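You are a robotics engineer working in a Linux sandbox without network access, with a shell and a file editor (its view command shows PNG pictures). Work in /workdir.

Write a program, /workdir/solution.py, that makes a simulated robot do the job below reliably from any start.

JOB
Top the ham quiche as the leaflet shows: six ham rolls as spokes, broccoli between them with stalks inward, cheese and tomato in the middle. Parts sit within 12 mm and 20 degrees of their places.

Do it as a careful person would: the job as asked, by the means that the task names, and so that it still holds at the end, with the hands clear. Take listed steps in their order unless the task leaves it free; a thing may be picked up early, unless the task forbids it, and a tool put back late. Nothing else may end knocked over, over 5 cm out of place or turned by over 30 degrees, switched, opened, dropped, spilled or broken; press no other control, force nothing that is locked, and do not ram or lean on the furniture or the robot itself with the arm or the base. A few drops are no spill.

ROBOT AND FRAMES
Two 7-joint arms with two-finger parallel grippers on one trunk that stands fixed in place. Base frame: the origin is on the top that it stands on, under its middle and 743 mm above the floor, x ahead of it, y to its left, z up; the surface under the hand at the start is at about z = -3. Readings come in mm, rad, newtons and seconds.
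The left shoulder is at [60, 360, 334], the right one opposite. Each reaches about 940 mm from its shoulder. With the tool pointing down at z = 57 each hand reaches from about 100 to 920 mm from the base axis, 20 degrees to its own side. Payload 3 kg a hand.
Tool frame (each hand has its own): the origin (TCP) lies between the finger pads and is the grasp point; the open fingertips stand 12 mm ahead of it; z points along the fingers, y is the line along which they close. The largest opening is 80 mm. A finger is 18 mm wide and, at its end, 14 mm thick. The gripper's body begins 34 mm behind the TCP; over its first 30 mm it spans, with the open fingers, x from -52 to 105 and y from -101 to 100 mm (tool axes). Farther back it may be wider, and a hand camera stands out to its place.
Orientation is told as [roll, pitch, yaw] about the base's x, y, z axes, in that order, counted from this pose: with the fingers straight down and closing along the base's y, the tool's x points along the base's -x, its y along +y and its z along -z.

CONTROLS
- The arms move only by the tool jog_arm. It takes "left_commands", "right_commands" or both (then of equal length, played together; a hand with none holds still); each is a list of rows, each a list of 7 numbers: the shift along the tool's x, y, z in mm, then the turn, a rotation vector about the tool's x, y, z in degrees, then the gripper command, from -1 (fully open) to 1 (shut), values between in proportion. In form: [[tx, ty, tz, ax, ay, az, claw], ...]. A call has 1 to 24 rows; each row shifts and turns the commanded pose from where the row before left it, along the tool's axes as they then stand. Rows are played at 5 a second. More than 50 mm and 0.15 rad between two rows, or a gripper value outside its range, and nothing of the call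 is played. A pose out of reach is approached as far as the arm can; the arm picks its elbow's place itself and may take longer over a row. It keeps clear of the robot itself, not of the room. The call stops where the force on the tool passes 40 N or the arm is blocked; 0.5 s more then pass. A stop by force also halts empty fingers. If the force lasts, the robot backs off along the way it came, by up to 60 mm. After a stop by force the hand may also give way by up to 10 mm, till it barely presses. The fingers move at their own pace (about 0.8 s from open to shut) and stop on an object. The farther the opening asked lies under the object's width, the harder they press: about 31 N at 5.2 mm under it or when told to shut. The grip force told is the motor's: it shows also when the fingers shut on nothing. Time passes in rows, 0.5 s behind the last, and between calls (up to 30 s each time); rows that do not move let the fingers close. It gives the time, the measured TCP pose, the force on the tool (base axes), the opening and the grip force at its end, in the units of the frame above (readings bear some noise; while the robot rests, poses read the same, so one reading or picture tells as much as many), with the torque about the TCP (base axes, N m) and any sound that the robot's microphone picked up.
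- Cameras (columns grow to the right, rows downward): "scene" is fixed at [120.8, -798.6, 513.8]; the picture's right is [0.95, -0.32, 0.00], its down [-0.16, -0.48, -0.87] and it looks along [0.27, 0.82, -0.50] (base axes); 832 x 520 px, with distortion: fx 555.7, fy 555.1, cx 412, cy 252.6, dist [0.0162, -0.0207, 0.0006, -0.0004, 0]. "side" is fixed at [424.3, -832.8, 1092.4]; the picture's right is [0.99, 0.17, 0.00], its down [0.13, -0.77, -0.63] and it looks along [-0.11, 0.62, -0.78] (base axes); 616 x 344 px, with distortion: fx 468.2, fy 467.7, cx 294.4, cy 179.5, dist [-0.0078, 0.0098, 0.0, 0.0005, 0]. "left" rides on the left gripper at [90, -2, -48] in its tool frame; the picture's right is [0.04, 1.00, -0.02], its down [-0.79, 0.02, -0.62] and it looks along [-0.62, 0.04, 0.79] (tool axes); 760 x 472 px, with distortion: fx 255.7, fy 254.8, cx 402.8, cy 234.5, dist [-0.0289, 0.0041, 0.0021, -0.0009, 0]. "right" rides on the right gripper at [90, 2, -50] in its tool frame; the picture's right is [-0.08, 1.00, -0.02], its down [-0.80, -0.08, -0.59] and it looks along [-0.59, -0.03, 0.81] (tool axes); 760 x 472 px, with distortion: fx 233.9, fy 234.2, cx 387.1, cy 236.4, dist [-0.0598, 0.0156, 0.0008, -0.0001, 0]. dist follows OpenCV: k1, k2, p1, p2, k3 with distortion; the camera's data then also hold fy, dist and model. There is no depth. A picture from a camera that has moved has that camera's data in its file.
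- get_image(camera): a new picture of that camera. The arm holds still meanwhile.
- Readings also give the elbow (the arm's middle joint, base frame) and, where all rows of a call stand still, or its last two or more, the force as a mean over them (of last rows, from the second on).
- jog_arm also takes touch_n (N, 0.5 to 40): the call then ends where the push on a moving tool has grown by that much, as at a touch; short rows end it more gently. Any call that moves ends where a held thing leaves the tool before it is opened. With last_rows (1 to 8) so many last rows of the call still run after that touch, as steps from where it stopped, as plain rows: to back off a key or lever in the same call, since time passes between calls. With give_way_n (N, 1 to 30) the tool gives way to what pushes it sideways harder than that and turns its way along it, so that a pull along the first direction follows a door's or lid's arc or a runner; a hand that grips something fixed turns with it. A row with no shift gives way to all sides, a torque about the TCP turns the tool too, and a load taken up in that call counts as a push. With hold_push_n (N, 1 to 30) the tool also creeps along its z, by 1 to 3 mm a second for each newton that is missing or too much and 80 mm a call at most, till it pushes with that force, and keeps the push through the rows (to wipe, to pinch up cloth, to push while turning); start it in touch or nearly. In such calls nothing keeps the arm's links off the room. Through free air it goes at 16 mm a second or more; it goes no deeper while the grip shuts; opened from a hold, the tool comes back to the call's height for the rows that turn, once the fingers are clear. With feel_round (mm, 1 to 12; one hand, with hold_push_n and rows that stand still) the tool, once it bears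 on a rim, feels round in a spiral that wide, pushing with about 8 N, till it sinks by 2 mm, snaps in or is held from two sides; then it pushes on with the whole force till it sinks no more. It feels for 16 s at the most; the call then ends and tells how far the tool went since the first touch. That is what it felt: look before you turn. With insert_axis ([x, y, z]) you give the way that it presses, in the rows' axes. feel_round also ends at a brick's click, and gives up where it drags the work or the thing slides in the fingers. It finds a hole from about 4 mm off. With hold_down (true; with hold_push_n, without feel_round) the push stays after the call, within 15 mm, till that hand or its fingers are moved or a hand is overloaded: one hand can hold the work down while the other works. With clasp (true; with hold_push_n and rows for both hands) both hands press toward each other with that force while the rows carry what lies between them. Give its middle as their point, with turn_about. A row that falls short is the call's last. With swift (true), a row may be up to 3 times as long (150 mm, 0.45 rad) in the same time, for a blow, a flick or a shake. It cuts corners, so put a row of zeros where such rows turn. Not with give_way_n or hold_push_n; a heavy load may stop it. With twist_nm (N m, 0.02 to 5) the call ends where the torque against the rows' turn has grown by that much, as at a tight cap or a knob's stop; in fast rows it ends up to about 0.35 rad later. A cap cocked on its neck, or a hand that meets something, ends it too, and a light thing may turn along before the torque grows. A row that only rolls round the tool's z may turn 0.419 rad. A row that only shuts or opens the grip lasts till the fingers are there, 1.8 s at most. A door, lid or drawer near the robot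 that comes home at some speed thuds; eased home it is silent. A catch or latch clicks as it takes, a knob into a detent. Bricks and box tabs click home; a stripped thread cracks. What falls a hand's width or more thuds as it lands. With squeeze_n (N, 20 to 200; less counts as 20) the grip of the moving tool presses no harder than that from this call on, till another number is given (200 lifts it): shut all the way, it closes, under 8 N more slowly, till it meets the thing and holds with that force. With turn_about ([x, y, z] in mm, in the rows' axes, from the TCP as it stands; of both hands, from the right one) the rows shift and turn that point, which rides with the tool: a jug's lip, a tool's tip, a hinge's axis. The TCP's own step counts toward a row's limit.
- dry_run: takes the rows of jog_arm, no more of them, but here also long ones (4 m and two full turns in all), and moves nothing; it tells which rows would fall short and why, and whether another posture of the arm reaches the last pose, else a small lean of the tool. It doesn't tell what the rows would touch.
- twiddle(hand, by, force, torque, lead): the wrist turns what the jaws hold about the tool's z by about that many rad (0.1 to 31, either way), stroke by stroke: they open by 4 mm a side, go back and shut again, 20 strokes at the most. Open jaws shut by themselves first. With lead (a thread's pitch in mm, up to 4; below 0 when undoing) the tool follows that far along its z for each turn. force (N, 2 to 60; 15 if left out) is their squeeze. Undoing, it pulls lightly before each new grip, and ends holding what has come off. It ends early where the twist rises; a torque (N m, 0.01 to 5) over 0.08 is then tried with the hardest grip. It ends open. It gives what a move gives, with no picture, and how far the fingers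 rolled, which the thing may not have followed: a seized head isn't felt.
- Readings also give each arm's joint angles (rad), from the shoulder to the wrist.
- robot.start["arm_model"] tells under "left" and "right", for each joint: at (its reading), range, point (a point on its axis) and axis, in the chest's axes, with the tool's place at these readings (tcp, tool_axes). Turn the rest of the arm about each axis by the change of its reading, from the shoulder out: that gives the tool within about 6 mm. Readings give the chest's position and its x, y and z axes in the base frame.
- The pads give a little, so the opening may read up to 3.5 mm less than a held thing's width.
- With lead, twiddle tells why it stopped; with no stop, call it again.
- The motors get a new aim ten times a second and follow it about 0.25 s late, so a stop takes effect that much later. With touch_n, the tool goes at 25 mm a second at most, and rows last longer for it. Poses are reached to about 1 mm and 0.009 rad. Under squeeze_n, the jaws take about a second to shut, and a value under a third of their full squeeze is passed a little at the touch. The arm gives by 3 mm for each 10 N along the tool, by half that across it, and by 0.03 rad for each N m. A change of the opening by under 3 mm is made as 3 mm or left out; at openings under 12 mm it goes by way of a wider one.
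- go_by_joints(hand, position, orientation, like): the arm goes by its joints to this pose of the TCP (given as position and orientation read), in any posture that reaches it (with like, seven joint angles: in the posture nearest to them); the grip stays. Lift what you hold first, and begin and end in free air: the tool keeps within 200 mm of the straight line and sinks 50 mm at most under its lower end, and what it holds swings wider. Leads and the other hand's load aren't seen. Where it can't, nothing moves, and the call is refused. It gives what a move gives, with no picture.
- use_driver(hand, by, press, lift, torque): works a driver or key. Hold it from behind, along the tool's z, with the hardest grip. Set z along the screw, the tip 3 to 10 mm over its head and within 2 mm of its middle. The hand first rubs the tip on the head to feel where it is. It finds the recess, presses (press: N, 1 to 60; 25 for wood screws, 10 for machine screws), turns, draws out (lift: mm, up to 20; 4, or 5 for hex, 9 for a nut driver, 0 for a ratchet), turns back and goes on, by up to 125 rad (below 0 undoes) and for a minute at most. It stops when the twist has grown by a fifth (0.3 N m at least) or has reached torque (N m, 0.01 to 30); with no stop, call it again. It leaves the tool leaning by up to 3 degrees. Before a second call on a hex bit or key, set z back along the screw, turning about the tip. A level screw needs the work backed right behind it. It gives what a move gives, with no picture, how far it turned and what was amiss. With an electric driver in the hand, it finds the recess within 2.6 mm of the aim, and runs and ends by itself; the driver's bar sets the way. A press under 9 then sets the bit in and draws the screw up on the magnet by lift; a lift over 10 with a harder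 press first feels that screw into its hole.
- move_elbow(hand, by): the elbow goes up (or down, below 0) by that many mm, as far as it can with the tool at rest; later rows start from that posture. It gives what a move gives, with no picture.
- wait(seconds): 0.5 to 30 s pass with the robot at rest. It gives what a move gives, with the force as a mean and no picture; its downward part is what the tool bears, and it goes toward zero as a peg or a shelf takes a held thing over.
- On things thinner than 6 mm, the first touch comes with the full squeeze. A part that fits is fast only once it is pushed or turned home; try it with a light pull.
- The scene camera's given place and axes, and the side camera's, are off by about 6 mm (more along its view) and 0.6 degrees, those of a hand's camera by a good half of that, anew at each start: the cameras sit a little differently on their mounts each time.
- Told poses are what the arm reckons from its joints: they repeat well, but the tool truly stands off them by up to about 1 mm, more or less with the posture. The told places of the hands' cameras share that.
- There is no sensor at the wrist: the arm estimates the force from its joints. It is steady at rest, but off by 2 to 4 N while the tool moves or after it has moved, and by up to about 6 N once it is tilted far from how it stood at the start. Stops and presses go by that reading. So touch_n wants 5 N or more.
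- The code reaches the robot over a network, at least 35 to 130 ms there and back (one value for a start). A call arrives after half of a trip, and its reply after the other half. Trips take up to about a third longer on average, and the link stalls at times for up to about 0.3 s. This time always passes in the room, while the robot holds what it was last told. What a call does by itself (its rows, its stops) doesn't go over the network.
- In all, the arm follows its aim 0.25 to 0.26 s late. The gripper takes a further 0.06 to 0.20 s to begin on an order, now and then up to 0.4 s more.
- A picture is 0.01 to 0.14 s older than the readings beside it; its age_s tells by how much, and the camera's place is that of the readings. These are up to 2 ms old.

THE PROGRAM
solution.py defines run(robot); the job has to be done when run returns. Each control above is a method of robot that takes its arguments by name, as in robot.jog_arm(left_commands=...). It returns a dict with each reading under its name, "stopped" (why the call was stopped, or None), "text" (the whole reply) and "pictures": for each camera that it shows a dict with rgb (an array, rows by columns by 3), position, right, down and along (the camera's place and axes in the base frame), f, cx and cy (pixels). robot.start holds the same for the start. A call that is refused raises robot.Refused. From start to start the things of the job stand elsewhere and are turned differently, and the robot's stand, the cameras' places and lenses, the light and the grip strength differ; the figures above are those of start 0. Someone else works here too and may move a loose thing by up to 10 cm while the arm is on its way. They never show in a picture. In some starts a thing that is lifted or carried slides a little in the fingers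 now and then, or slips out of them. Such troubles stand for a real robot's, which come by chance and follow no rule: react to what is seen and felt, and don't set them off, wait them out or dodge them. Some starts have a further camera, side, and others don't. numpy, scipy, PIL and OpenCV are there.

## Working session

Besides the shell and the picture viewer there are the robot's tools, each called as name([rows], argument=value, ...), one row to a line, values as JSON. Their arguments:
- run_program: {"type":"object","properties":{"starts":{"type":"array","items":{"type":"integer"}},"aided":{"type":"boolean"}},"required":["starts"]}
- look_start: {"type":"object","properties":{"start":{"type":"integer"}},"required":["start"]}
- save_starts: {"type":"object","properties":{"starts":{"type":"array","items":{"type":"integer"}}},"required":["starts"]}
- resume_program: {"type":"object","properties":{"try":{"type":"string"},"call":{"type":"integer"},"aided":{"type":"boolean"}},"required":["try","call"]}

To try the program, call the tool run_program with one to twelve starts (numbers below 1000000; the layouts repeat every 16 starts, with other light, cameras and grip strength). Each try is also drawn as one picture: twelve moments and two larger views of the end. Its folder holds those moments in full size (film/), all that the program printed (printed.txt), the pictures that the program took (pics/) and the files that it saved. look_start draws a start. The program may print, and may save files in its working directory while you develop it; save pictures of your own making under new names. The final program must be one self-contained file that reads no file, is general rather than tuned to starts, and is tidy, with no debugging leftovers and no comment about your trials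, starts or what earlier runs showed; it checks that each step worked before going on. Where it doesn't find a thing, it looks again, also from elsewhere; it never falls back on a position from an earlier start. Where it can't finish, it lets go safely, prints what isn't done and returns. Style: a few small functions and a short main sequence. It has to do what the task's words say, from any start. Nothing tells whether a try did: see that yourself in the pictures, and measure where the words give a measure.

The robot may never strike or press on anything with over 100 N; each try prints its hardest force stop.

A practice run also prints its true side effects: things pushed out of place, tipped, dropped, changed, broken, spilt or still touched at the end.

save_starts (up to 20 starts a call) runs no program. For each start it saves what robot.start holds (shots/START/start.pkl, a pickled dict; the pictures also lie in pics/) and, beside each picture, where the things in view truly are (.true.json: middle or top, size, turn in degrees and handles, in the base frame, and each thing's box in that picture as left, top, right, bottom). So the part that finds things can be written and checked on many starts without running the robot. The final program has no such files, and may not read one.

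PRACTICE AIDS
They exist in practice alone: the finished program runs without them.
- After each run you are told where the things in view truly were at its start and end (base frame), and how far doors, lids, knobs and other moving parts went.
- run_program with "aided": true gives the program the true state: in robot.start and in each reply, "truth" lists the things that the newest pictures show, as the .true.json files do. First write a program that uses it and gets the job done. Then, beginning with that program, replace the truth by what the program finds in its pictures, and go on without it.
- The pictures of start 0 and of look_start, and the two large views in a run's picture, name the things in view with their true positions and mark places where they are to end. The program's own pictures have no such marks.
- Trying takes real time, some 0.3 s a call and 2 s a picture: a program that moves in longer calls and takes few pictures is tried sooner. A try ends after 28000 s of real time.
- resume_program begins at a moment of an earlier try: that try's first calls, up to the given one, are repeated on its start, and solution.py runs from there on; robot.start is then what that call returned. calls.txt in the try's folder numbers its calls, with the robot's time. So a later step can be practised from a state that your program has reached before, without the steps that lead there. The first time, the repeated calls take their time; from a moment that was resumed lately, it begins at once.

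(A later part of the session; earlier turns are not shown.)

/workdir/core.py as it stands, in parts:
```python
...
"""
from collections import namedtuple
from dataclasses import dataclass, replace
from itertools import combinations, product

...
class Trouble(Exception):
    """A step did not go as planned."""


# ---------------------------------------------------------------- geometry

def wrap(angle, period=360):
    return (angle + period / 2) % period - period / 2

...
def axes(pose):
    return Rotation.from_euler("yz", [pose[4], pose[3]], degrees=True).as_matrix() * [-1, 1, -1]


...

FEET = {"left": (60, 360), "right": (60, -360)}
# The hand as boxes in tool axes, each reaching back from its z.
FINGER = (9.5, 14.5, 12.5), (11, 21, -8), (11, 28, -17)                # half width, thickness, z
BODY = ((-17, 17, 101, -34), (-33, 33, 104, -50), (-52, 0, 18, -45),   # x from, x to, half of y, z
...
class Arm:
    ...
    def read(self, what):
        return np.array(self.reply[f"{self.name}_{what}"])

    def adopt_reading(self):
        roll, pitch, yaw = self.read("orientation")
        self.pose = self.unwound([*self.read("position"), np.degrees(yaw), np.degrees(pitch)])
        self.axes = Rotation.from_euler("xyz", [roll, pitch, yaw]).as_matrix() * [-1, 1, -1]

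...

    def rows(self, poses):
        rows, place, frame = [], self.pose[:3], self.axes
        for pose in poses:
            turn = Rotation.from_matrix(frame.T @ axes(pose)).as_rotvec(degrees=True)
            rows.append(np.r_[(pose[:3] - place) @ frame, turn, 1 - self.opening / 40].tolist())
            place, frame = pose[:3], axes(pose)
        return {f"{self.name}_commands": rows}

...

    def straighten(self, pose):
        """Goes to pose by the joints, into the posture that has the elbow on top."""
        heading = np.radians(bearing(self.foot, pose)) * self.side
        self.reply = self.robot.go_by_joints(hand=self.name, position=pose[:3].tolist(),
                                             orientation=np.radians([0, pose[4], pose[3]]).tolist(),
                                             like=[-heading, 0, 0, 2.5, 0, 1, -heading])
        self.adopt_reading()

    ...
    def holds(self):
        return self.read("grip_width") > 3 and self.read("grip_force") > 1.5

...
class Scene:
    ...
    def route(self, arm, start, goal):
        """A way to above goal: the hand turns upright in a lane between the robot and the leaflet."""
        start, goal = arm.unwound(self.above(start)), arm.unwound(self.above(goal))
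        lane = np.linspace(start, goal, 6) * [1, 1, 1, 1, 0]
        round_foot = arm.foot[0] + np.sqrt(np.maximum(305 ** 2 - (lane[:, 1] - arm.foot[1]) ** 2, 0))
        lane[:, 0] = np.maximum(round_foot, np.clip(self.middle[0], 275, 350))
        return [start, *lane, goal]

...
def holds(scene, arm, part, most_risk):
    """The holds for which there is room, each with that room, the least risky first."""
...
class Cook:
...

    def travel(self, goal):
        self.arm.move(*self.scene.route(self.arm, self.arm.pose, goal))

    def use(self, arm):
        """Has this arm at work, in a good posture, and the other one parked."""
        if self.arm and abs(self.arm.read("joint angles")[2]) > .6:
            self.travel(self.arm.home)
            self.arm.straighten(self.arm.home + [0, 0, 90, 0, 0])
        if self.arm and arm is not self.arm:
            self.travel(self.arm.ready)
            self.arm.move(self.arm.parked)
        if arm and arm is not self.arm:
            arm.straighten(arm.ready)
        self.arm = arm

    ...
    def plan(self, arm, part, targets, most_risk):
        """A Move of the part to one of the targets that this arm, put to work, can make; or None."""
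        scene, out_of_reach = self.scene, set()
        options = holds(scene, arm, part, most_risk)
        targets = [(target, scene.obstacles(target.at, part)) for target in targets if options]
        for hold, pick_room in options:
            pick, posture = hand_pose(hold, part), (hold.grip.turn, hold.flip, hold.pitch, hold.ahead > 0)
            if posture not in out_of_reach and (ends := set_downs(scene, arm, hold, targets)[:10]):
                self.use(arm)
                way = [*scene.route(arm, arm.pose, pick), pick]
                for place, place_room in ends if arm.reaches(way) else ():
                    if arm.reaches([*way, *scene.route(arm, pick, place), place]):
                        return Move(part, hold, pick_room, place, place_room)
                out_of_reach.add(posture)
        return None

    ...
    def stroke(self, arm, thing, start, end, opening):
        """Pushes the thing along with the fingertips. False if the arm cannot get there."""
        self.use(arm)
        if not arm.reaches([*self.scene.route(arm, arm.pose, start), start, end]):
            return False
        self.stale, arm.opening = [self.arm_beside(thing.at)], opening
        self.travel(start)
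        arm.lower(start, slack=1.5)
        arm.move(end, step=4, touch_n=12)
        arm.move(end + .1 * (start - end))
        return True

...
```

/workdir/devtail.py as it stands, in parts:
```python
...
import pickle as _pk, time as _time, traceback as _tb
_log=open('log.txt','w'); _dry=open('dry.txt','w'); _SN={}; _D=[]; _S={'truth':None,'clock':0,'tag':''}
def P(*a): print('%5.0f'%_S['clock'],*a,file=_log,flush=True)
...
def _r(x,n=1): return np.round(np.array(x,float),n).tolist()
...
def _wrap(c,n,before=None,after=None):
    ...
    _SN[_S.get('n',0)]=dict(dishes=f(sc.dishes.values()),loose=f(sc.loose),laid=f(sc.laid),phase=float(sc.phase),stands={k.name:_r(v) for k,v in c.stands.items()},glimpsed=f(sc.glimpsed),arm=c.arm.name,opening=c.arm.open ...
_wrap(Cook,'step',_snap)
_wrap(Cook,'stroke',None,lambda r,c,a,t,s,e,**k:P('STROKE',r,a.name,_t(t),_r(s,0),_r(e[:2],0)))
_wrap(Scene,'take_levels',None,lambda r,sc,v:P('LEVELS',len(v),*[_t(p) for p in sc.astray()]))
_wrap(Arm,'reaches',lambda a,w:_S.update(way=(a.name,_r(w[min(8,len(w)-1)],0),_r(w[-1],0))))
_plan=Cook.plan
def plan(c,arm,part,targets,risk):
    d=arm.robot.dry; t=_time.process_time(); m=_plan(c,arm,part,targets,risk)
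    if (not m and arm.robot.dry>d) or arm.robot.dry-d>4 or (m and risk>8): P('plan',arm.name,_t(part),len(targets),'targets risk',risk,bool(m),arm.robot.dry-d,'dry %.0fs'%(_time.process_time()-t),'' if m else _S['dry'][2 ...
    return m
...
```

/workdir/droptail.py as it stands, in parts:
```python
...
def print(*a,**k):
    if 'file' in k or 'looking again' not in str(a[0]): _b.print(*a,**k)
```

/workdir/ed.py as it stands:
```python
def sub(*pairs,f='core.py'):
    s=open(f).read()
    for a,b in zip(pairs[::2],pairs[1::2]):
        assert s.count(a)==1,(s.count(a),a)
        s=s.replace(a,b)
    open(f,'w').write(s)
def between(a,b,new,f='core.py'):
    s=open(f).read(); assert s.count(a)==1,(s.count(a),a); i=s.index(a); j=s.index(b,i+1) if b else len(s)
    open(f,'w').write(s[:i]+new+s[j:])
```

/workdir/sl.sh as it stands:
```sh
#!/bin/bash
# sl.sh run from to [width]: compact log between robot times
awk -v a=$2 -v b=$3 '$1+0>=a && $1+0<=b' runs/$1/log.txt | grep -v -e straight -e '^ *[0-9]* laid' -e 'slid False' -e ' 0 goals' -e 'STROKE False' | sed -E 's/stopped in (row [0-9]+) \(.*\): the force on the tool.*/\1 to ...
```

```bash
cd /workdir; cat mkresume.py; grep -h "fell short" runs/04[18]_*/log.txt | cut -c1-220
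```

```text
# python3 mkresume.py run call [body.py]: solution.py that resumes from the snapshot at or before call
import sys,pickle,glob,numpy as np
R=pickle.load(open(glob.glob(f'runs/{sys.argv[1]}*')[0]+'/dev.pkl','rb'))
n=max(k for k in R['snaps'] if k<=int(sys.argv[2])); print('resume at call',n)
s=open('core.py').read()+open('devtail.py').read()+f'''
def _restore(c):
    s={R['snaps'][n]!r}; sc=c.scene; K={{k.name:k for k in ORDER+(QUICHE,PLATE,BOARD)}}
    f=lambda L:[Thing(K[n],np.array(a),y,q) for n,a,y,q in L]
    sc.table={float(R['table'])}; sc.tall=np.array({R['tall'].round(1).tolist()}); sc.phase=s['phase']
    sc.dishes={{d.kind:d for d in f(s['dishes'])}}; sc.sighted=f(s['loose']); sc.laid=f(s['laid']); sc.glimpsed=f(s.get('glimpsed',[]))
    for k,v in s.get('stands',{{}}).items(): c.stands[K[k]]=list(np.array(v))
    for a in c.arms:
        a.mount=np.array({ {k:v.tolist() for k,v in R['mount'].items()} }[a.name])
        if a.name==s['arm']: c.arm=a; a.opening=s['opening']
Cook.set_up=_restore
'''
if len(sys.argv)>3: s+=open(sys.argv[3]).read()
open('solution.py','w').write(s)
  899 TROUBLE in jog the left arm fell short ([204.0, -313.0, 8.0, -180.0, 0.0], [212.0, -317.0, 24.0, -180.0, 0.0], [0.95, 0.96, 0.48, 1.54, -0.57, 0.78, -1.47], "left joints allow a turn about the tool's z of: [0.175, 
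  342 TROUBLE in jog the right arm fell short ([271.0, 145.0, 38.0, 105.0, 48.0], [270.0, 158.0, 41.0, 105.0, 36.0], [0.99, 0.81, 0.34, 1.67, -0.56, 1.33, -0.21], "right joints allow a turn about the tool's z of: [2.618,
  908 TROUBLE in jog the right arm fell short ([303.0, 53.0, 49.0, 105.0, 48.0], [306.0, 51.0, 81.0, 104.0, 14.0], [2.86, -1.72, -1.59, 2.22, -1.68, 1.88, 0.11], 'right hand out of reach, approached as far as the arm can
  910 TROUBLE in jog the right arm fell short ([154.0, -264.0, 80.0, 75.0, 48.0], [309.0, -152.0, 81.0, 85.0, 0.0], [1.97, -1.39, -1.72, 2.81, -1.65, 1.35, 0.14], "right hand out of reach, approached as far as the arm ca
  579 TROUBLE in jog the left arm fell short ([275.0, 15.0, 157.0, -30.0, 0.0], [296.0, 21.0, 156.0, -30.0, 5.0], [-0.56, -0.68, 1.53, 2.58, 1.09, 1.0, -0.38], "left joints allow a turn about the tool's z of: [3.665, -2.
```

```bash
cd /workdir && grep -l "fell short" runs/04[18]_*/log.txt; ./sl.sh 048_start222 860 990 260 | head -30; echo; ./sl.sh 041_start210 300 380 260 | head; echo;  grep -h "fell short" runs/04[18]_*/log.txt | cut -c150-420
```

```text
runs/041_start210/log.txt
runs/041_start213/log.txt
runs/048_start222/log.txt
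runs/048_start231/log.txt
  875 plan left t[154,-265.9,-1.5]0(0.65) 1 targets risk 7.5 False 10 dry 1s hort: row 8,9 (row 8: the arm would meet the robot's body; short by
  875 plan left t[154,-265.9,-1.5]0(0.65) 1 targets risk 10 False 17 dry 1s hort: row 8,9 (row 8: the arm would meet the robot's body; short by
  886 plan right t[154,-265.9,-1.5]0(0.65) 1 targets risk 14 True 2 dry 0s 
  886 500 right t[154,-265.9,-1.5]0(0.65) (0,75) (0,48,2.5,3) room 3.5 -> [305,52,51,105,48] room 16.6
  896   low [155,-262.7,7.7,75,48] F [-0.4,-0.9,1.9] w 33.8 0
  897   grip 24 27.3 6.6
  908  right arm fell short ([303,53,49,105,48],[306,51,81,104,14],[2.86,-1.72,-1.59,2.22,-1.68,1.88,0.11],'right hand out of reach,approached as far as the arm can: row 2 (row 2: joint 1,2 at its end (1 is at the shoulder); short by 4 mm and 0 rad)')
  910  right arm fell short ([154,-264,80,75,48],[309,-152,81,85,0],[1.97,-1.39,-1.72,2.81,-1.65,1.35,0.14],"right hand out of reach,approached as far as the arm can: row 9 (row 9: the arm would meet the robot's body; short by 18 mm and 0.035 rad)")
  945 loose -1 B[286.3,-222,-5]88(0.84) t[310.8,-132.7,8.5]0(0.80)
  967 552 right t[310.8,-132.7,8.5]0(0.80) (0,90) (0,0,2.5,0) room 23.1 -> [306,49,49,90,0] room 30
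  981   low [310.6,-131.3,15.1,90,0] F [-0.7,-0.7,1.6] w 43.1 0
  982   grip 24 27.6 8.7

  302   low [410.7,-118.9,41,180,0] F [-1.3,2.5,-0.9] w 25.2 18.8
  322 201 left b[272.5,134.4,10.9]239(0.79) (5.5,0) (0,0,2.5,0) room 12.5 -> [308,-178,41,240,0] room 5.1
  334   low [269.6,129.6,17.5,238.6,0] F [-0.6,1.2,-0.3] w 39.5 0.2
  335   grip 0 25.5 17.1
  346   low [307.7,-178.5,41,240,0] F [-1.1,-0.1,1.2] w 25.5 17.7
  370 plan right b[329.6,257.3,10.9]209(0.78) 2 targets risk 10 True 2 dry 0s 
  370 223 right b[329.6,257.3,10.9]209(0.78) (5.5,10) (180,0,5,-6) room 7 -> [268,-120,55,370,0] room 3.6
  380   low [319.8,251,20,399.3,0] F [-0.4,-1.4,-0.9] w 34 0

0.78, -1.47], "left joints allow a turn about the tool's z of: [0.175, -0.873]")
1.33, -0.21], "right joints allow a turn about the tool's z of: [2.618, -3.665]")
1.88, 0.11], 'right hand out of reach, approached as far as the arm can: row 2 (row 2: joint 1, 2 at its end (1 is at the shoulder); short by 4.0 mm and 0.0 rad)')
 1.35, 0.14], "right hand out of reach, approached as far as the arm can: row 9 (row 9: the arm would meet the robot's body; short by 18.0 mm and 0.035 rad)")
0, -0.38], "left joints allow a turn about the tool's z of: [3.665, -2.443]")
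```

```bash
cd /workdir; python3 - <<'E'
import re,glob,numpy as np
for f in sorted(glob.glob('runs/04[18]_*/log.txt')):
    L=[l for l in open(f) if ' low ' in l]
    out=[]
    for l in L:
        J=eval(l.split(' J ')[1]); p=eval(l.split(' low ')[1].split(' err')[0])
        if abs(J[2])>.9 or abs(J[1])>1.1: out.append('%s%s%s'%(l.split()[0],str([int(x) for x in p]).replace(' ',''),str(J[:3]).replace(' ','')))
    n=sum(abs(eval(l.split(' J ')[1])[2])>.6 for l in L)
    print(f[5:17],len(L),n,*out[:4])
E
grep -e straight runs/048_start222/log.txt | tail -5; grep ' low ' runs/048_start222/log.txt | tail -3
```

```text
041_start208 36 0
041_start209 32 1
041_start210 31 3 181[343,-115,45,435,-15][-0.2,0.5,1.0] 996[209,-316,15,195,-15][0.6,1.2,0.8]
041_start211 28 1 492[318,-362,17,201,0][1.0,1.2,0.4]
041_start212 33 2
041_start213 34 5 422[314,494,16,291,-15][1.7,-0.4,-2.4] 530[280,388,16,196,0][0.9,1.4,0.8] 795[329,373,14,507,0][0.8,1.4,0.8]
041_start214 30 2
041_start215 33 4 498[281,-202,39,480,30][-0.9,-0.5,2.1] 962[341,-361,21,302,0][0.9,1.2,0.5]
041_start216 32 1 743[322,-386,26,270,0][1.1,1.3,0.2] 930[240,-369,14,210,0][1.0,1.2,0.6]
041_start217 30 3 219[347,346,18,162,0][1.0,1.2,0.3] 298[431,392,18,274,0][2.2,-0.5,-2.5] 311[395,134,41,240,0][2.6,-0.6,-2.2] 410[403,528,14,276,0][1.7,-0.6,-2.4]
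041_start218 31 0 886[208,-394,13,210,-15][1.0,1.2,0.6]
041_start219 35 1 333[302,379,19,467,0][1.0,1.3,0.4]
048_start220 32 1
048_start221 30 2 551[180,413,20,54,48][1.1,-0.7,-2.2]
048_start222 31 0
048_start223 30 2 274[337,375,18,416,0][1.0,1.3,0.4]
048_start225 31 1 287[423,338,11,271,0][2.2,-0.5,-2.5]
048_start227 28 5 547[313,-87,49,150,0][2.1,0.5,-1.0] 645[449,-426,17,108,0][2.1,-0.5,-2.5] 698[231,-375,5,195,0][0.9,1.3,0.7]
048_start228 34 0
048_start229 32 4 382[315,494,16,291,-15][1.7,-0.4,-2.4] 491[281,388,16,196,0][0.9,1.4,0.8]
048_start231 17 2 556[63,205,12,266,40][0.2,-1.1,2.1] 570[231,112,17,210,40][-0.5,-0.8,2.3]
048_start232 36 1 962[321,-388,26,270,0][1.2,1.3,0.2]
048_start234 32 1 1129[208,-394,13,210,-15][1.0,1.2,0.6]
048_start235 34 0 299[303,378,18,456,0][1.0,1.3,0.4]
  781   straight [2.1, 0.0, -1.2, 2.5, -0.0, 0.6, 0.9] 778.0 [0.9, -0.2, 0.0, 2.5, 0.0, 0.9, 0.9] None
  824   straight [2.2, 0.0, -1.2, 2.5, 0.0, 0.6, 0.9] 821.6 [0.9, -0.2, 0.0, 2.5, 0.0, 0.9, 0.9] None
  875   straight [-0.0, -1.0, -0.7, 2.5, -0.6, 1.6, 0.6] 873.4 [0.1, -0.8, 0.0, 2.6, 0.0, 1.4, 0.1] None
  886   straight [0.4, -1.4, -0.8, 2.4, -0.9, 1.9, 0.9] 884.1 [0.1, -0.8, 0.0, 2.6, 0.0, 1.4, 0.1] None
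  920   straight [2.5, -1.3, -1.5, 2.4, -1.4, 1.4, 1.8] 916.8 [0.9, -0.2, 0.0, 2.5, 0.0, 0.9, 0.9] None
  896   low [155.0, -262.7, 7.7, 75.0, 48.0] err [0.3, -0.7, 0.7] F [-0.4, -0.9, 1.9] w 33.8 0.0 J [1.7, 0.4, -0.5, 2.9, 0.1, 0.7, -0.3]
  981   low [310.6, -131.3, 15.1, 90.0, 0.0] err [-0.3, 0.8, -0.3] F [-0.7, -0.7, 1.6] w 43.1 0.0 J [0.7, 0.3, -0.0, 2.8, -0.2, -0.0, -0.7]
  992   low [305.5, 48.6, 48.6, 90.0, 0.0] err [0.8, 0.5, -0.5] F [0.7, 1.0, 2.2] w 27.3 8.4 J [0.9, 0.4, 0.1, 2.4, -0.2, 0.3, -0.4]
```

```bash
cd /workdir && python3 - <<'E'
from ed import *
sub('''from collections import namedtuple
''','''from collections import namedtuple
from contextlib import suppress
''',
'''    """A step did not go as planned."""

''','''    """A step did not go as planned."""


class OutOfReach(Trouble):
    """An arm fell short of a pose."""

''')
between('''    def rows(self, poses):''','''    def straighten(self, pose):''','''    def rows(self, poses, most_turn=180):
        """The rows through the poses, and the tool's axes after them. What a row may not turn is left to the next."""
        rows, place, frame = [], self.pose[:3], self.axes
        for pose in poses:
            turn = Rotation.from_matrix(frame.T @ axes(pose)).as_rotvec(degrees=True)
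            turn *= most_turn / max(norm(turn), most_turn)
            rows.append(np.r_[(pose[:3] - place) @ frame, turn, 1 - self.opening / 40].tolist())
            place, frame = pose[:3], frame @ Rotation.from_rotvec(turn, degrees=True).as_matrix()
        return {f"{self.name}_commands": rows}, frame

    def steps(self, way, step=45):
        """The way in poses a row apart, with two more at its end for the arm to settle."""
        poses = [self.pose]
        for goal in map(self.unwound, way):
            change = goal - poses[-1]
            count = int(np.ceil(max(norm(change[:3]) / step, norm(change[3:]) / 7.5)))
            poses += list(np.linspace(poses[-1], goal, count + 1)[1:])
        return poses[1:] + poses[-1:] * 2

    def reaches(self, way):
        rows, _ = self.rows([stretch[-1] for stretch in np.array_split(way, min(len(way), MOST_ROWS))])
        return "every row is in reach" in self.robot.dry_run(**rows)["text"]

    def jog(self, poses, **options):
        rows, frame = self.rows(poses, most_turn=8.4)
        self.reply = self.robot.jog_arm(**rows, **options)
        self.adopt_reading()
        if self.reply["stopped"]:
            raise Trouble(self.reply["stopped"].split(";")[0])
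        if norm((self.pose - poses[-1])[:3]) > 12 or Rotation.from_matrix(self.axes.T @ frame).magnitude() > .1:
            raise OutOfReach(f"the {self.name} arm fell short")
        self.pose, self.axes = poses[-1], frame

    def move(self, *way, step=45, **options):
        poses = self.steps(way, step)
        for first in range(0, len(poses), MOST_ROWS):
            self.jog(poses[first:first + MOST_ROWS], **options)

''')
sub('''FEET = {"left": (60, 360), "right": (60, -360)}
''','''FEET = {"left": (60, 360), "right": (60, -360)}
MOST_ROWS = 24
''',
'''    def travel(self, goal):
        self.arm.move(*self.scene.route(self.arm, self.arm.pose, goal))
''','''    def way_to(self, goal):
        return self.scene.route(self.arm, self.arm.pose, goal)

    def untwist(self):
        """Takes the hand home, or as near as it gets, and puts the elbow on top there."""
        for _ in range(3):
            with suppress(OutOfReach):
                self.arm.move(*self.way_to(self.arm.home))
                break
        self.arm.straighten(self.arm.home + [0, 0, 90, 0, 0])

    def travel(self, goal):
        if not self.arm.reaches(self.arm.steps(self.way_to(goal))):
            self.untwist()
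        self.arm.move(*self.way_to(goal))
''',
'''            self.travel(self.arm.home)
            self.arm.straighten(self.arm.home + [0, 0, 90, 0, 0])
''','''            self.untwist()
''',
'''way = [*scene.route(arm, arm.pose, pick), pick]''','''way = [*self.way_to(pick), pick]''',
'''[*self.scene.route(arm, arm.pose, start), start, end]''','''[*self.way_to(start), start, end]''')
sub('''_wrap(Cook,'step',_snap)
''','''_wrap(Cook,'step',_snap)
_wrap(Cook,'untwist',lambda c:P('UNTWIST',c.arm.name,_r(c.arm.pose,0),'holds' if c.arm.holds() else '',_r(c.arm.read('joint angles')),_S['way'][2],_S['dry'][22:130]) if 'every row' not in _S['dry'] else None)
def _lagged(r,a,poses,**k):
    e=np.degrees(Rotation.from_matrix((Rotation.from_euler('xyz',a.read('orientation')).as_matrix()*[-1,1,-1]).T@a.axes).magnitude())
    if e>2.5 or 'out of reach' in a.reply['text']: P('LAG %.1f'%e,len(poses),_r(a.read('position')-a.pose[:3]),[l[:150] for l in a.reply['text'].split('\\n') if 'out of reach' in l])
_wrap(Arm,'jog',None,_lagged)
''',f='devtail.py')
E
cat ed.py; sed -n 372,380p core.py; sed -n 405,420p core.py; python3 mkresume.py 048_start231 336
```

```text
def sub(*pairs,f='core.py'):
    s=open(f).read()
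    for a,b in zip(pairs[::2],pairs[1::2]):
        assert s.count(a)==1,(s.count(a),a)
        s=s.replace(a,b)
    open(f,'w').write(s)
def between(a,b,new,f='core.py'):
    s=open(f).read(); assert s.count(a)==1,(s.count(a),a); i=s.index(a); j=s.index(b,i+1) if b else len(s)
    open(f,'w').write(s[:i]+new+s[j:])
        return "every row is in reach" in self.robot.dry_run(**rows)["text"]

    def jog(self, poses, **options):
        rows, frame = self.rows(poses, most_turn=8.4)
        self.reply = self.robot.jog_arm(**rows, **options)
        self.adopt_reading()
        if self.reply["stopped"]:
            raise Trouble(self.reply["stopped"].split(";")[0])
        if norm((self.pose - poses[-1])[:3]) > 12 or Rotation.from_matrix(self.axes.T @ frame).magnitude() > .1:
            if self.pose[2] > pose[2] + slack:
                raise

    def set_jaws(self, opening, **options):
        self.opening = float(np.clip(opening, 0, 80))
        self.jog([self.pose], **options)

    def holds(self):
        return self.read("grip_width") > 3 and self.read("grip_force") > 1.5

    def pinch(self, width, squeeze):
        """A soft part is held by the opening alone, as it would not bear even the lowest squeeze_n."""
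        self.set_jaws(width - squeeze if squeeze else 0, squeeze_n=200 if squeeze else 20)

    def picture(self):
        return self.robot.get_image(camera=self.name)["pictures"][self.name]
resume at call 312
```

resume_program(try="048_start231", call=312)

```text
start 231: the program crashed; ended at 533 s after 2 calls; force stops 0; side effects: none; picture: runs/049_start231/film.png
truly, at the start (base frame, mm): ham quiche middle [247.0, -143.0, 18.0], turned -67.0 degrees; broccoli floret middle [64.0, 212.0, 3.0], turned -93.0 degrees; broccoli floret middle [129.0, 158.0, 7.0], turned -152.0 degrees; broccoli floret middle [187.0, 85.0, 7.0], turned 83.0 degrees; broccoli floret middle [223.0, 206.0, 7.0], turned 159.0 degrees; broccoli floret middle [207.0, 171.0, 7.0], turned -176.0 degrees; broccoli floret middle [242.0, 126.0, 7.0], turned -64.0 degrees; ham roll middle [261.0, -323.0, 12.0], turned -128.0 degrees; ham roll middle [284.0, -373.0, 12.0], turned -116.0 degrees; ham roll middle [284.0, -437.0, 12.0], turned -171.0 degrees; ham roll middle [356.0, -309.0, 12.0], turned -1.0 degrees; ham roll middle [340.0, -360.0, 12.0], turned 123.0 degrees; ham roll middle [353.0, -418.0, 12.0], turned 179.0 degrees; goat cheese round middle [263.0, -537.0, 11.0], turned 137.0 degrees; cherry tomato half middle [211.0, -456.0, 2.0], turned 116.0 degrees; quiche leaflet middle [529.0, -161.0, 127.0], turned -86.0 degrees
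truly, at the end (base frame, mm): ham quiche middle [247.0, -143.0, 18.0], turned -67.0 degrees; broccoli floret middle [64.0, 212.0, 3.0], turned -93.0 degrees; broccoli floret middle [215.0, -87.0, 29.0], turned 120.0 degrees; broccoli floret middle [278.0, -91.0, 29.0], turned 60.0 degrees; broccoli floret middle [185.0, -140.0, 29.0], turned 179.0 degrees; broccoli floret middle [311.0, -143.0, 29.0], turned -1.0 degrees; broccoli floret middle [216.0, -200.0, 29.0], turned -119.0 degrees; ham roll middle [261.0, -323.0, 12.0], turned -128.0 degrees; ham roll middle [284.0, -373.0, 12.0], turned -116.0 degrees; ham roll middle [284.0, -437.0, 12.0], turned -171.0 degrees; ham roll middle [356.0, -309.0, 12.0], turned -1.0 degrees; ham roll middle [340.0, -360.0, 12.0], turned 123.0 degrees; ham roll middle [353.0, -418.0, 12.0], turned 179.0 degrees; goat cheese round middle [249.0, -146.0, 27.0], turned -73.0 degrees; cherry tomato half middle [211.0, -456.0, 2.0], turned 116.0 degrees; quiche leaflet middle [529.0, -161.0, 127.0], turned -86.0 degrees
_move(kind, most_risk, stopover)):
                    ~~~~~~~~~~~~~~^^^^^^^^^^^^^^^^^^^^^^^^^^^
  File "solution.py", line 922, in find_move
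    if not self.scene.covered(part) and (move := self.plan(arm, part, targets, most_risk)):
                                                 ~~~~~~~~~^^^^^^^^^^^^^^^^^^^^^^^^^^^^^^^
  File "solution.py", line 1091, in plan
    d=arm.robot.dry; t=_time.process_time(); m=_plan(c,arm,part,targets,risk)
                                               ~~~~~^^^^^^^^^^^^^^^^^^^^^^^^^
  File "solution.py", line 910, in plan
    self.use(arm)
    ~~~~~~~~^^^^^
  File "solution.py", line 788, in use
    self.untwist()
    ~~~~~~~~~~~~^^
  File "solution.py", line 1040, in g
    if before: before(*a,**k)
               ~~~~~~^^^^^^^^
  File "solution.py", line 1081, in <lambda>
    _wrap(Cook,'untwist',lambda c:P('UNTWIST',c.arm.name,_r(c.arm.pose,0),'holds' if c.arm.holds() else '',_r(c.arm.read('joint angles')),_S['way'][2],_S['dry'][22:130]) if 'every row' not in _S['dry'] else None)
                                                                                                                                                                                                ~~^^^^^^^
KeyError: 'dry'

During handling of the above exception, another exception occurred:

Traceback (most recent call last):
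  File "solution.py", line 1100, in run
    try: _run(_Robot(robot))
         ~~~~^^^^^^^^^^^^^^^
  File "solution.py", line 1024, in run
    top_quiche(Cook(robot))
    ~~~~~~~~~~^^^^^^^^^^^^^
  File "solution.py", line 1019, in top_quiche
    cook.use(None)
    ~~~~~~~~^^^^^^
  File "solution.py", line 788, in use
    self.untwist()
    ~~~~~~~~~~~~^^
  File "solution.py", line 1040, in g
    if before: before(*a,**k)
               ~~~~~~^^^^^^^^
  File "solution.py", line 1081, in <lambda>
    _wrap(Cook,'untwist',lambda c:P('UNTWIST',c.arm.name,_r(c.arm.pose,0),'holds' if c.arm.holds() else '',_r(c.arm.read('joint angles')),_S['way'][2],_S['dry'][22:130]) if 'every row' not in _S['dry'] else None)
                                                                                                                                                                                                ~~^^^^^^^
KeyError: 'dry'
```

```bash
cd /workdir && sed -i "s/_S={'truth':None,'clock':0,'tag':''}/_S={'truth':None,'clock':0,'tag':'','dry':'every row','n':0}/" devtail.py && python3 mkresume.py 048_start231 336
```

```text
resume at call 312
```

resume_program(try="048_start231", call=312)

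```text
start 231: the program ran to its end; ended at 1015 s after 309 calls; force stops 0; side effects: none; picture: runs/050_start231/film.png
truly, at the start (base frame, mm): ham quiche middle [247.0, -143.0, 18.0], turned -67.0 degrees; broccoli floret middle [64.0, 212.0, 3.0], turned -93.0 degrees; broccoli floret middle [129.0, 158.0, 7.0], turned -152.0 degrees; broccoli floret middle [187.0, 85.0, 7.0], turned 83.0 degrees; broccoli floret middle [223.0, 206.0, 7.0], turned 159.0 degrees; broccoli floret middle [207.0, 171.0, 7.0], turned -176.0 degrees; broccoli floret middle [242.0, 126.0, 7.0], turned -64.0 degrees; ham roll middle [261.0, -323.0, 12.0], turned -128.0 degrees; ham roll middle [284.0, -373.0, 12.0], turned -116.0 degrees; ham roll middle [284.0, -437.0, 12.0], turned -171.0 degrees; ham roll middle [356.0, -309.0, 12.0], turned -1.0 degrees; ham roll middle [340.0, -360.0, 12.0], turned 123.0 degrees; ham roll middle [353.0, -418.0, 12.0], turned 179.0 degrees; goat cheese round middle [263.0, -537.0, 11.0], turned 137.0 degrees; cherry tomato half middle [211.0, -456.0, 2.0], turned 116.0 degrees; quiche leaflet middle [529.0, -161.0, 127.0], turned -86.0 degrees
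truly, at the end (base frame, mm): ham quiche middle [247.0, -143.0, 18.0], turned -67.0 degrees; broccoli floret middle [278.0, -197.0, 29.0], turned -60.0 degrees; broccoli floret middle [215.0, -87.0, 29.0], turned 120.0 degrees; broccoli floret middle [278.0, -91.0, 29.0], turned 60.0 degrees; broccoli floret middle [185.0, -140.0, 29.0], turned 179.0 degrees; broccoli floret middle [311.0, -143.0, 29.0], turned -1.0 degrees; broccoli floret middle [216.0, -200.0, 29.0], turned -119.0 degrees; ham roll middle [247.0, -200.0, 28.0], turned -90.0 degrees; ham roll middle [201.0, -172.0, 28.0], turned -149.0 degrees; ham roll middle [294.0, -115.0, 28.0], turned -150.0 degrees; ham roll middle [197.0, -114.0, 28.0], turned -29.0 degrees; ham roll middle [247.0, -86.0, 28.0], turned -90.0 degrees; ham roll middle [296.0, -171.0, 28.0], turned -30.0 degrees; goat cheese round middle [249.0, -146.0, 27.0], turned -73.0 degrees; cherry tomato half middle [249.0, -144.0, 41.0], turned -153.0 degrees; brunch leaflet middle [318.0, 757.0, 127.0], turned -76.0 degrees
The quiche is topped.
```

```bash
cd /workdir; grep -e LAG -e UNTW -e TROUB -e PRINT runs/050_start231/log.txt | cut -c1-260 | head -30; grep straight runs/050_start231/log.txt | head -4; python3 mkresume.py 048_start222 500
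```

```text
  562 UNTWIST left [64.0, 205.0, 84.0, -93.0, 40.0] holds [0.3, -1.1, 1.7, 2.9, 1.0, 1.5, -0.9] [231.0, 112.0, 84.0, -150.0, 40.0] hort: row 21 (row 21: the arm would meet the robot's body; short by 4.0 mm and 0.052 rad; another posture of
  542   straight [-0.3, 0.0, 1.2, 2.5, -0.0, 0.6, 1.0] 539.1 [0.9, -0.2, 0.0, 2.5, 0.0, 0.9, 0.9] None
  571   straight [-0.6, -0.9, 1.6, 2.4, 1.1, 1.1, 0.2] 567.7 [0.9, -0.2, 0.0, 2.5, 0.0, 0.9, 0.9] None
  642   straight [0.3, 0.0, 0.6, 2.5, -0.0, 0.6, 0.9] 640.4 [0.9, -0.2, 0.0, 2.5, 0.0, 0.9, 0.9] None
  686   straight [2.1, 0.0, -1.2, 2.5, 0.0, 0.6, 0.9] 682.6 [0.9, -0.2, 0.0, 2.5, 0.0, 0.9, 0.9] None
resume at call 465
```

resume_program(try="048_start222", call=465)

```text
start 222: the program ran to its end; ended at 956 s after 70 calls; force stops 0; side effects: none; picture: runs/051_start222/film.png
truly, at the start (base frame, mm): ham quiche middle [305.0, 48.0, 14.0], turned -84.0 degrees; broccoli floret middle [268.0, 347.0, 3.0], turned -127.0 degrees; broccoli floret middle [153.0, 504.0, -1.0], turned 47.0 degrees; broccoli floret middle [267.0, 271.0, 3.0], turned 157.0 degrees; broccoli floret middle [341.0, 370.0, 3.0], turned 121.0 degrees; broccoli floret middle [308.0, 303.0, 3.0], turned -71.0 degrees; broccoli floret middle [316.0, 240.0, 3.0], turned 161.0 degrees; ham roll middle [262.0, -127.0, 8.0], turned -180.0 degrees; ham roll middle [245.0, -179.0, 8.0], turned 101.0 degrees; ham roll middle [240.0, -239.0, 8.0], turned -176.0 degrees; ham roll middle [319.0, -103.0, 8.0], turned -33.0 degrees; ham roll middle [304.0, -172.0, 8.0], turned 160.0 degrees; ham roll middle [332.0, -251.0, 8.0], turned 152.0 degrees; goat cheese round middle [365.0, -375.0, -3.0], turned -19.0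 degrees; cherry tomato half middle [154.0, -267.0, -1.0], turned -131.0 degrees; quiche leaflet middle [567.0, 6.0, 123.0], turned -88.0 degrees
truly, at the end (base frame, mm): ham quiche middle [305.0, 48.0, 14.0], turned -84.0 degrees; broccoli floret middle [338.0, -6.0, 25.0], turned -63.0 degrees; broccoli floret middle [243.0, 49.0, 25.0], turned -180.0 degrees; broccoli floret middle [274.0, 104.0, 25.0], turned 120.0 degrees; broccoli floret middle [337.0, 103.0, 25.0], turned 60.0 degrees; broccoli floret middle [274.0, -5.0, 25.0], turned -119.0 degrees; broccoli floret middle [370.0, 48.0, 25.0], turned 0.0 degrees; ham roll middle [353.0, 76.0, 24.0], turned 29.0 degrees; ham roll middle [354.0, 21.0, 24.0], turned -31.0 degrees; ham roll middle [306.0, 106.0, 24.0], turned -90.0 degrees; ham roll middle [257.0, 21.0, 24.0], turned 30.0 degrees; ham roll middle [258.0, 77.0, 24.0], turned 150.0 degrees; ham roll middle [306.0, -8.0, 24.0], turned 90.0 degrees; goat cheese round middle [305.0, 50.0, 23.0], turned -19.0 degrees; cherry tomato half middle [306.0, 48.0, 38.0], turned -101.0 degrees; small juice bottle middle [336.0, 744.0, 42.0], turned 92.0 degrees
The quiche is topped.
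```

```bash
cd /workdir && ./sl.sh 051_start222 860 1200 230 | head -30
```

```text
  882 plan left t[154,-265.9,-1.5]0(0.65) 1 targets risk 7.5 False 11 dry 1s hort: row 8,9 (row 8: the arm would meet the robot's body; short by
  882 plan left t[154,-265.9,-1.5]0(0.65) 1 targets risk 10 False 17 dry 1s hort: row 8,9 (row 8: the arm would meet the robot's body; short by
  893 plan right t[154,-265.9,-1.5]0(0.65) 1 targets risk 14 True 3 dry 0s 
  893 41 right t[154,-265.9,-1.5]0(0.65) (0,75) (0,48,2.5,3) room 3.5 -> [305,52,51,105,48] room 16.6
  904   low [154.8,-262.7,7.7,75,48] F [0.5,2.2,3.1] w 33.8 0.1
  905   grip 24 27.3 7.3
  907 UNTWIST right [154,-264,80,75,48] holds [1.8,-0,-0.8,3,-0.3,1,-0] [305,52,80,105,48] short: row 18,19,20,21,22,23,24 (row 18: joint 1 at its end (1 is at the shoulder); short by 0 mm an
  926   low [304.8,51.9,51.2,105,48] F [-0.4,1.7,3.6] w 27.3 6.8
  956 END real 122s cpu 23s
```

```bash
cd /workdir; cp core.py core_052.py; cat core.py devtail.py > solution.py; awk 'length>120' core.py | wc -l
```

```text
0
```

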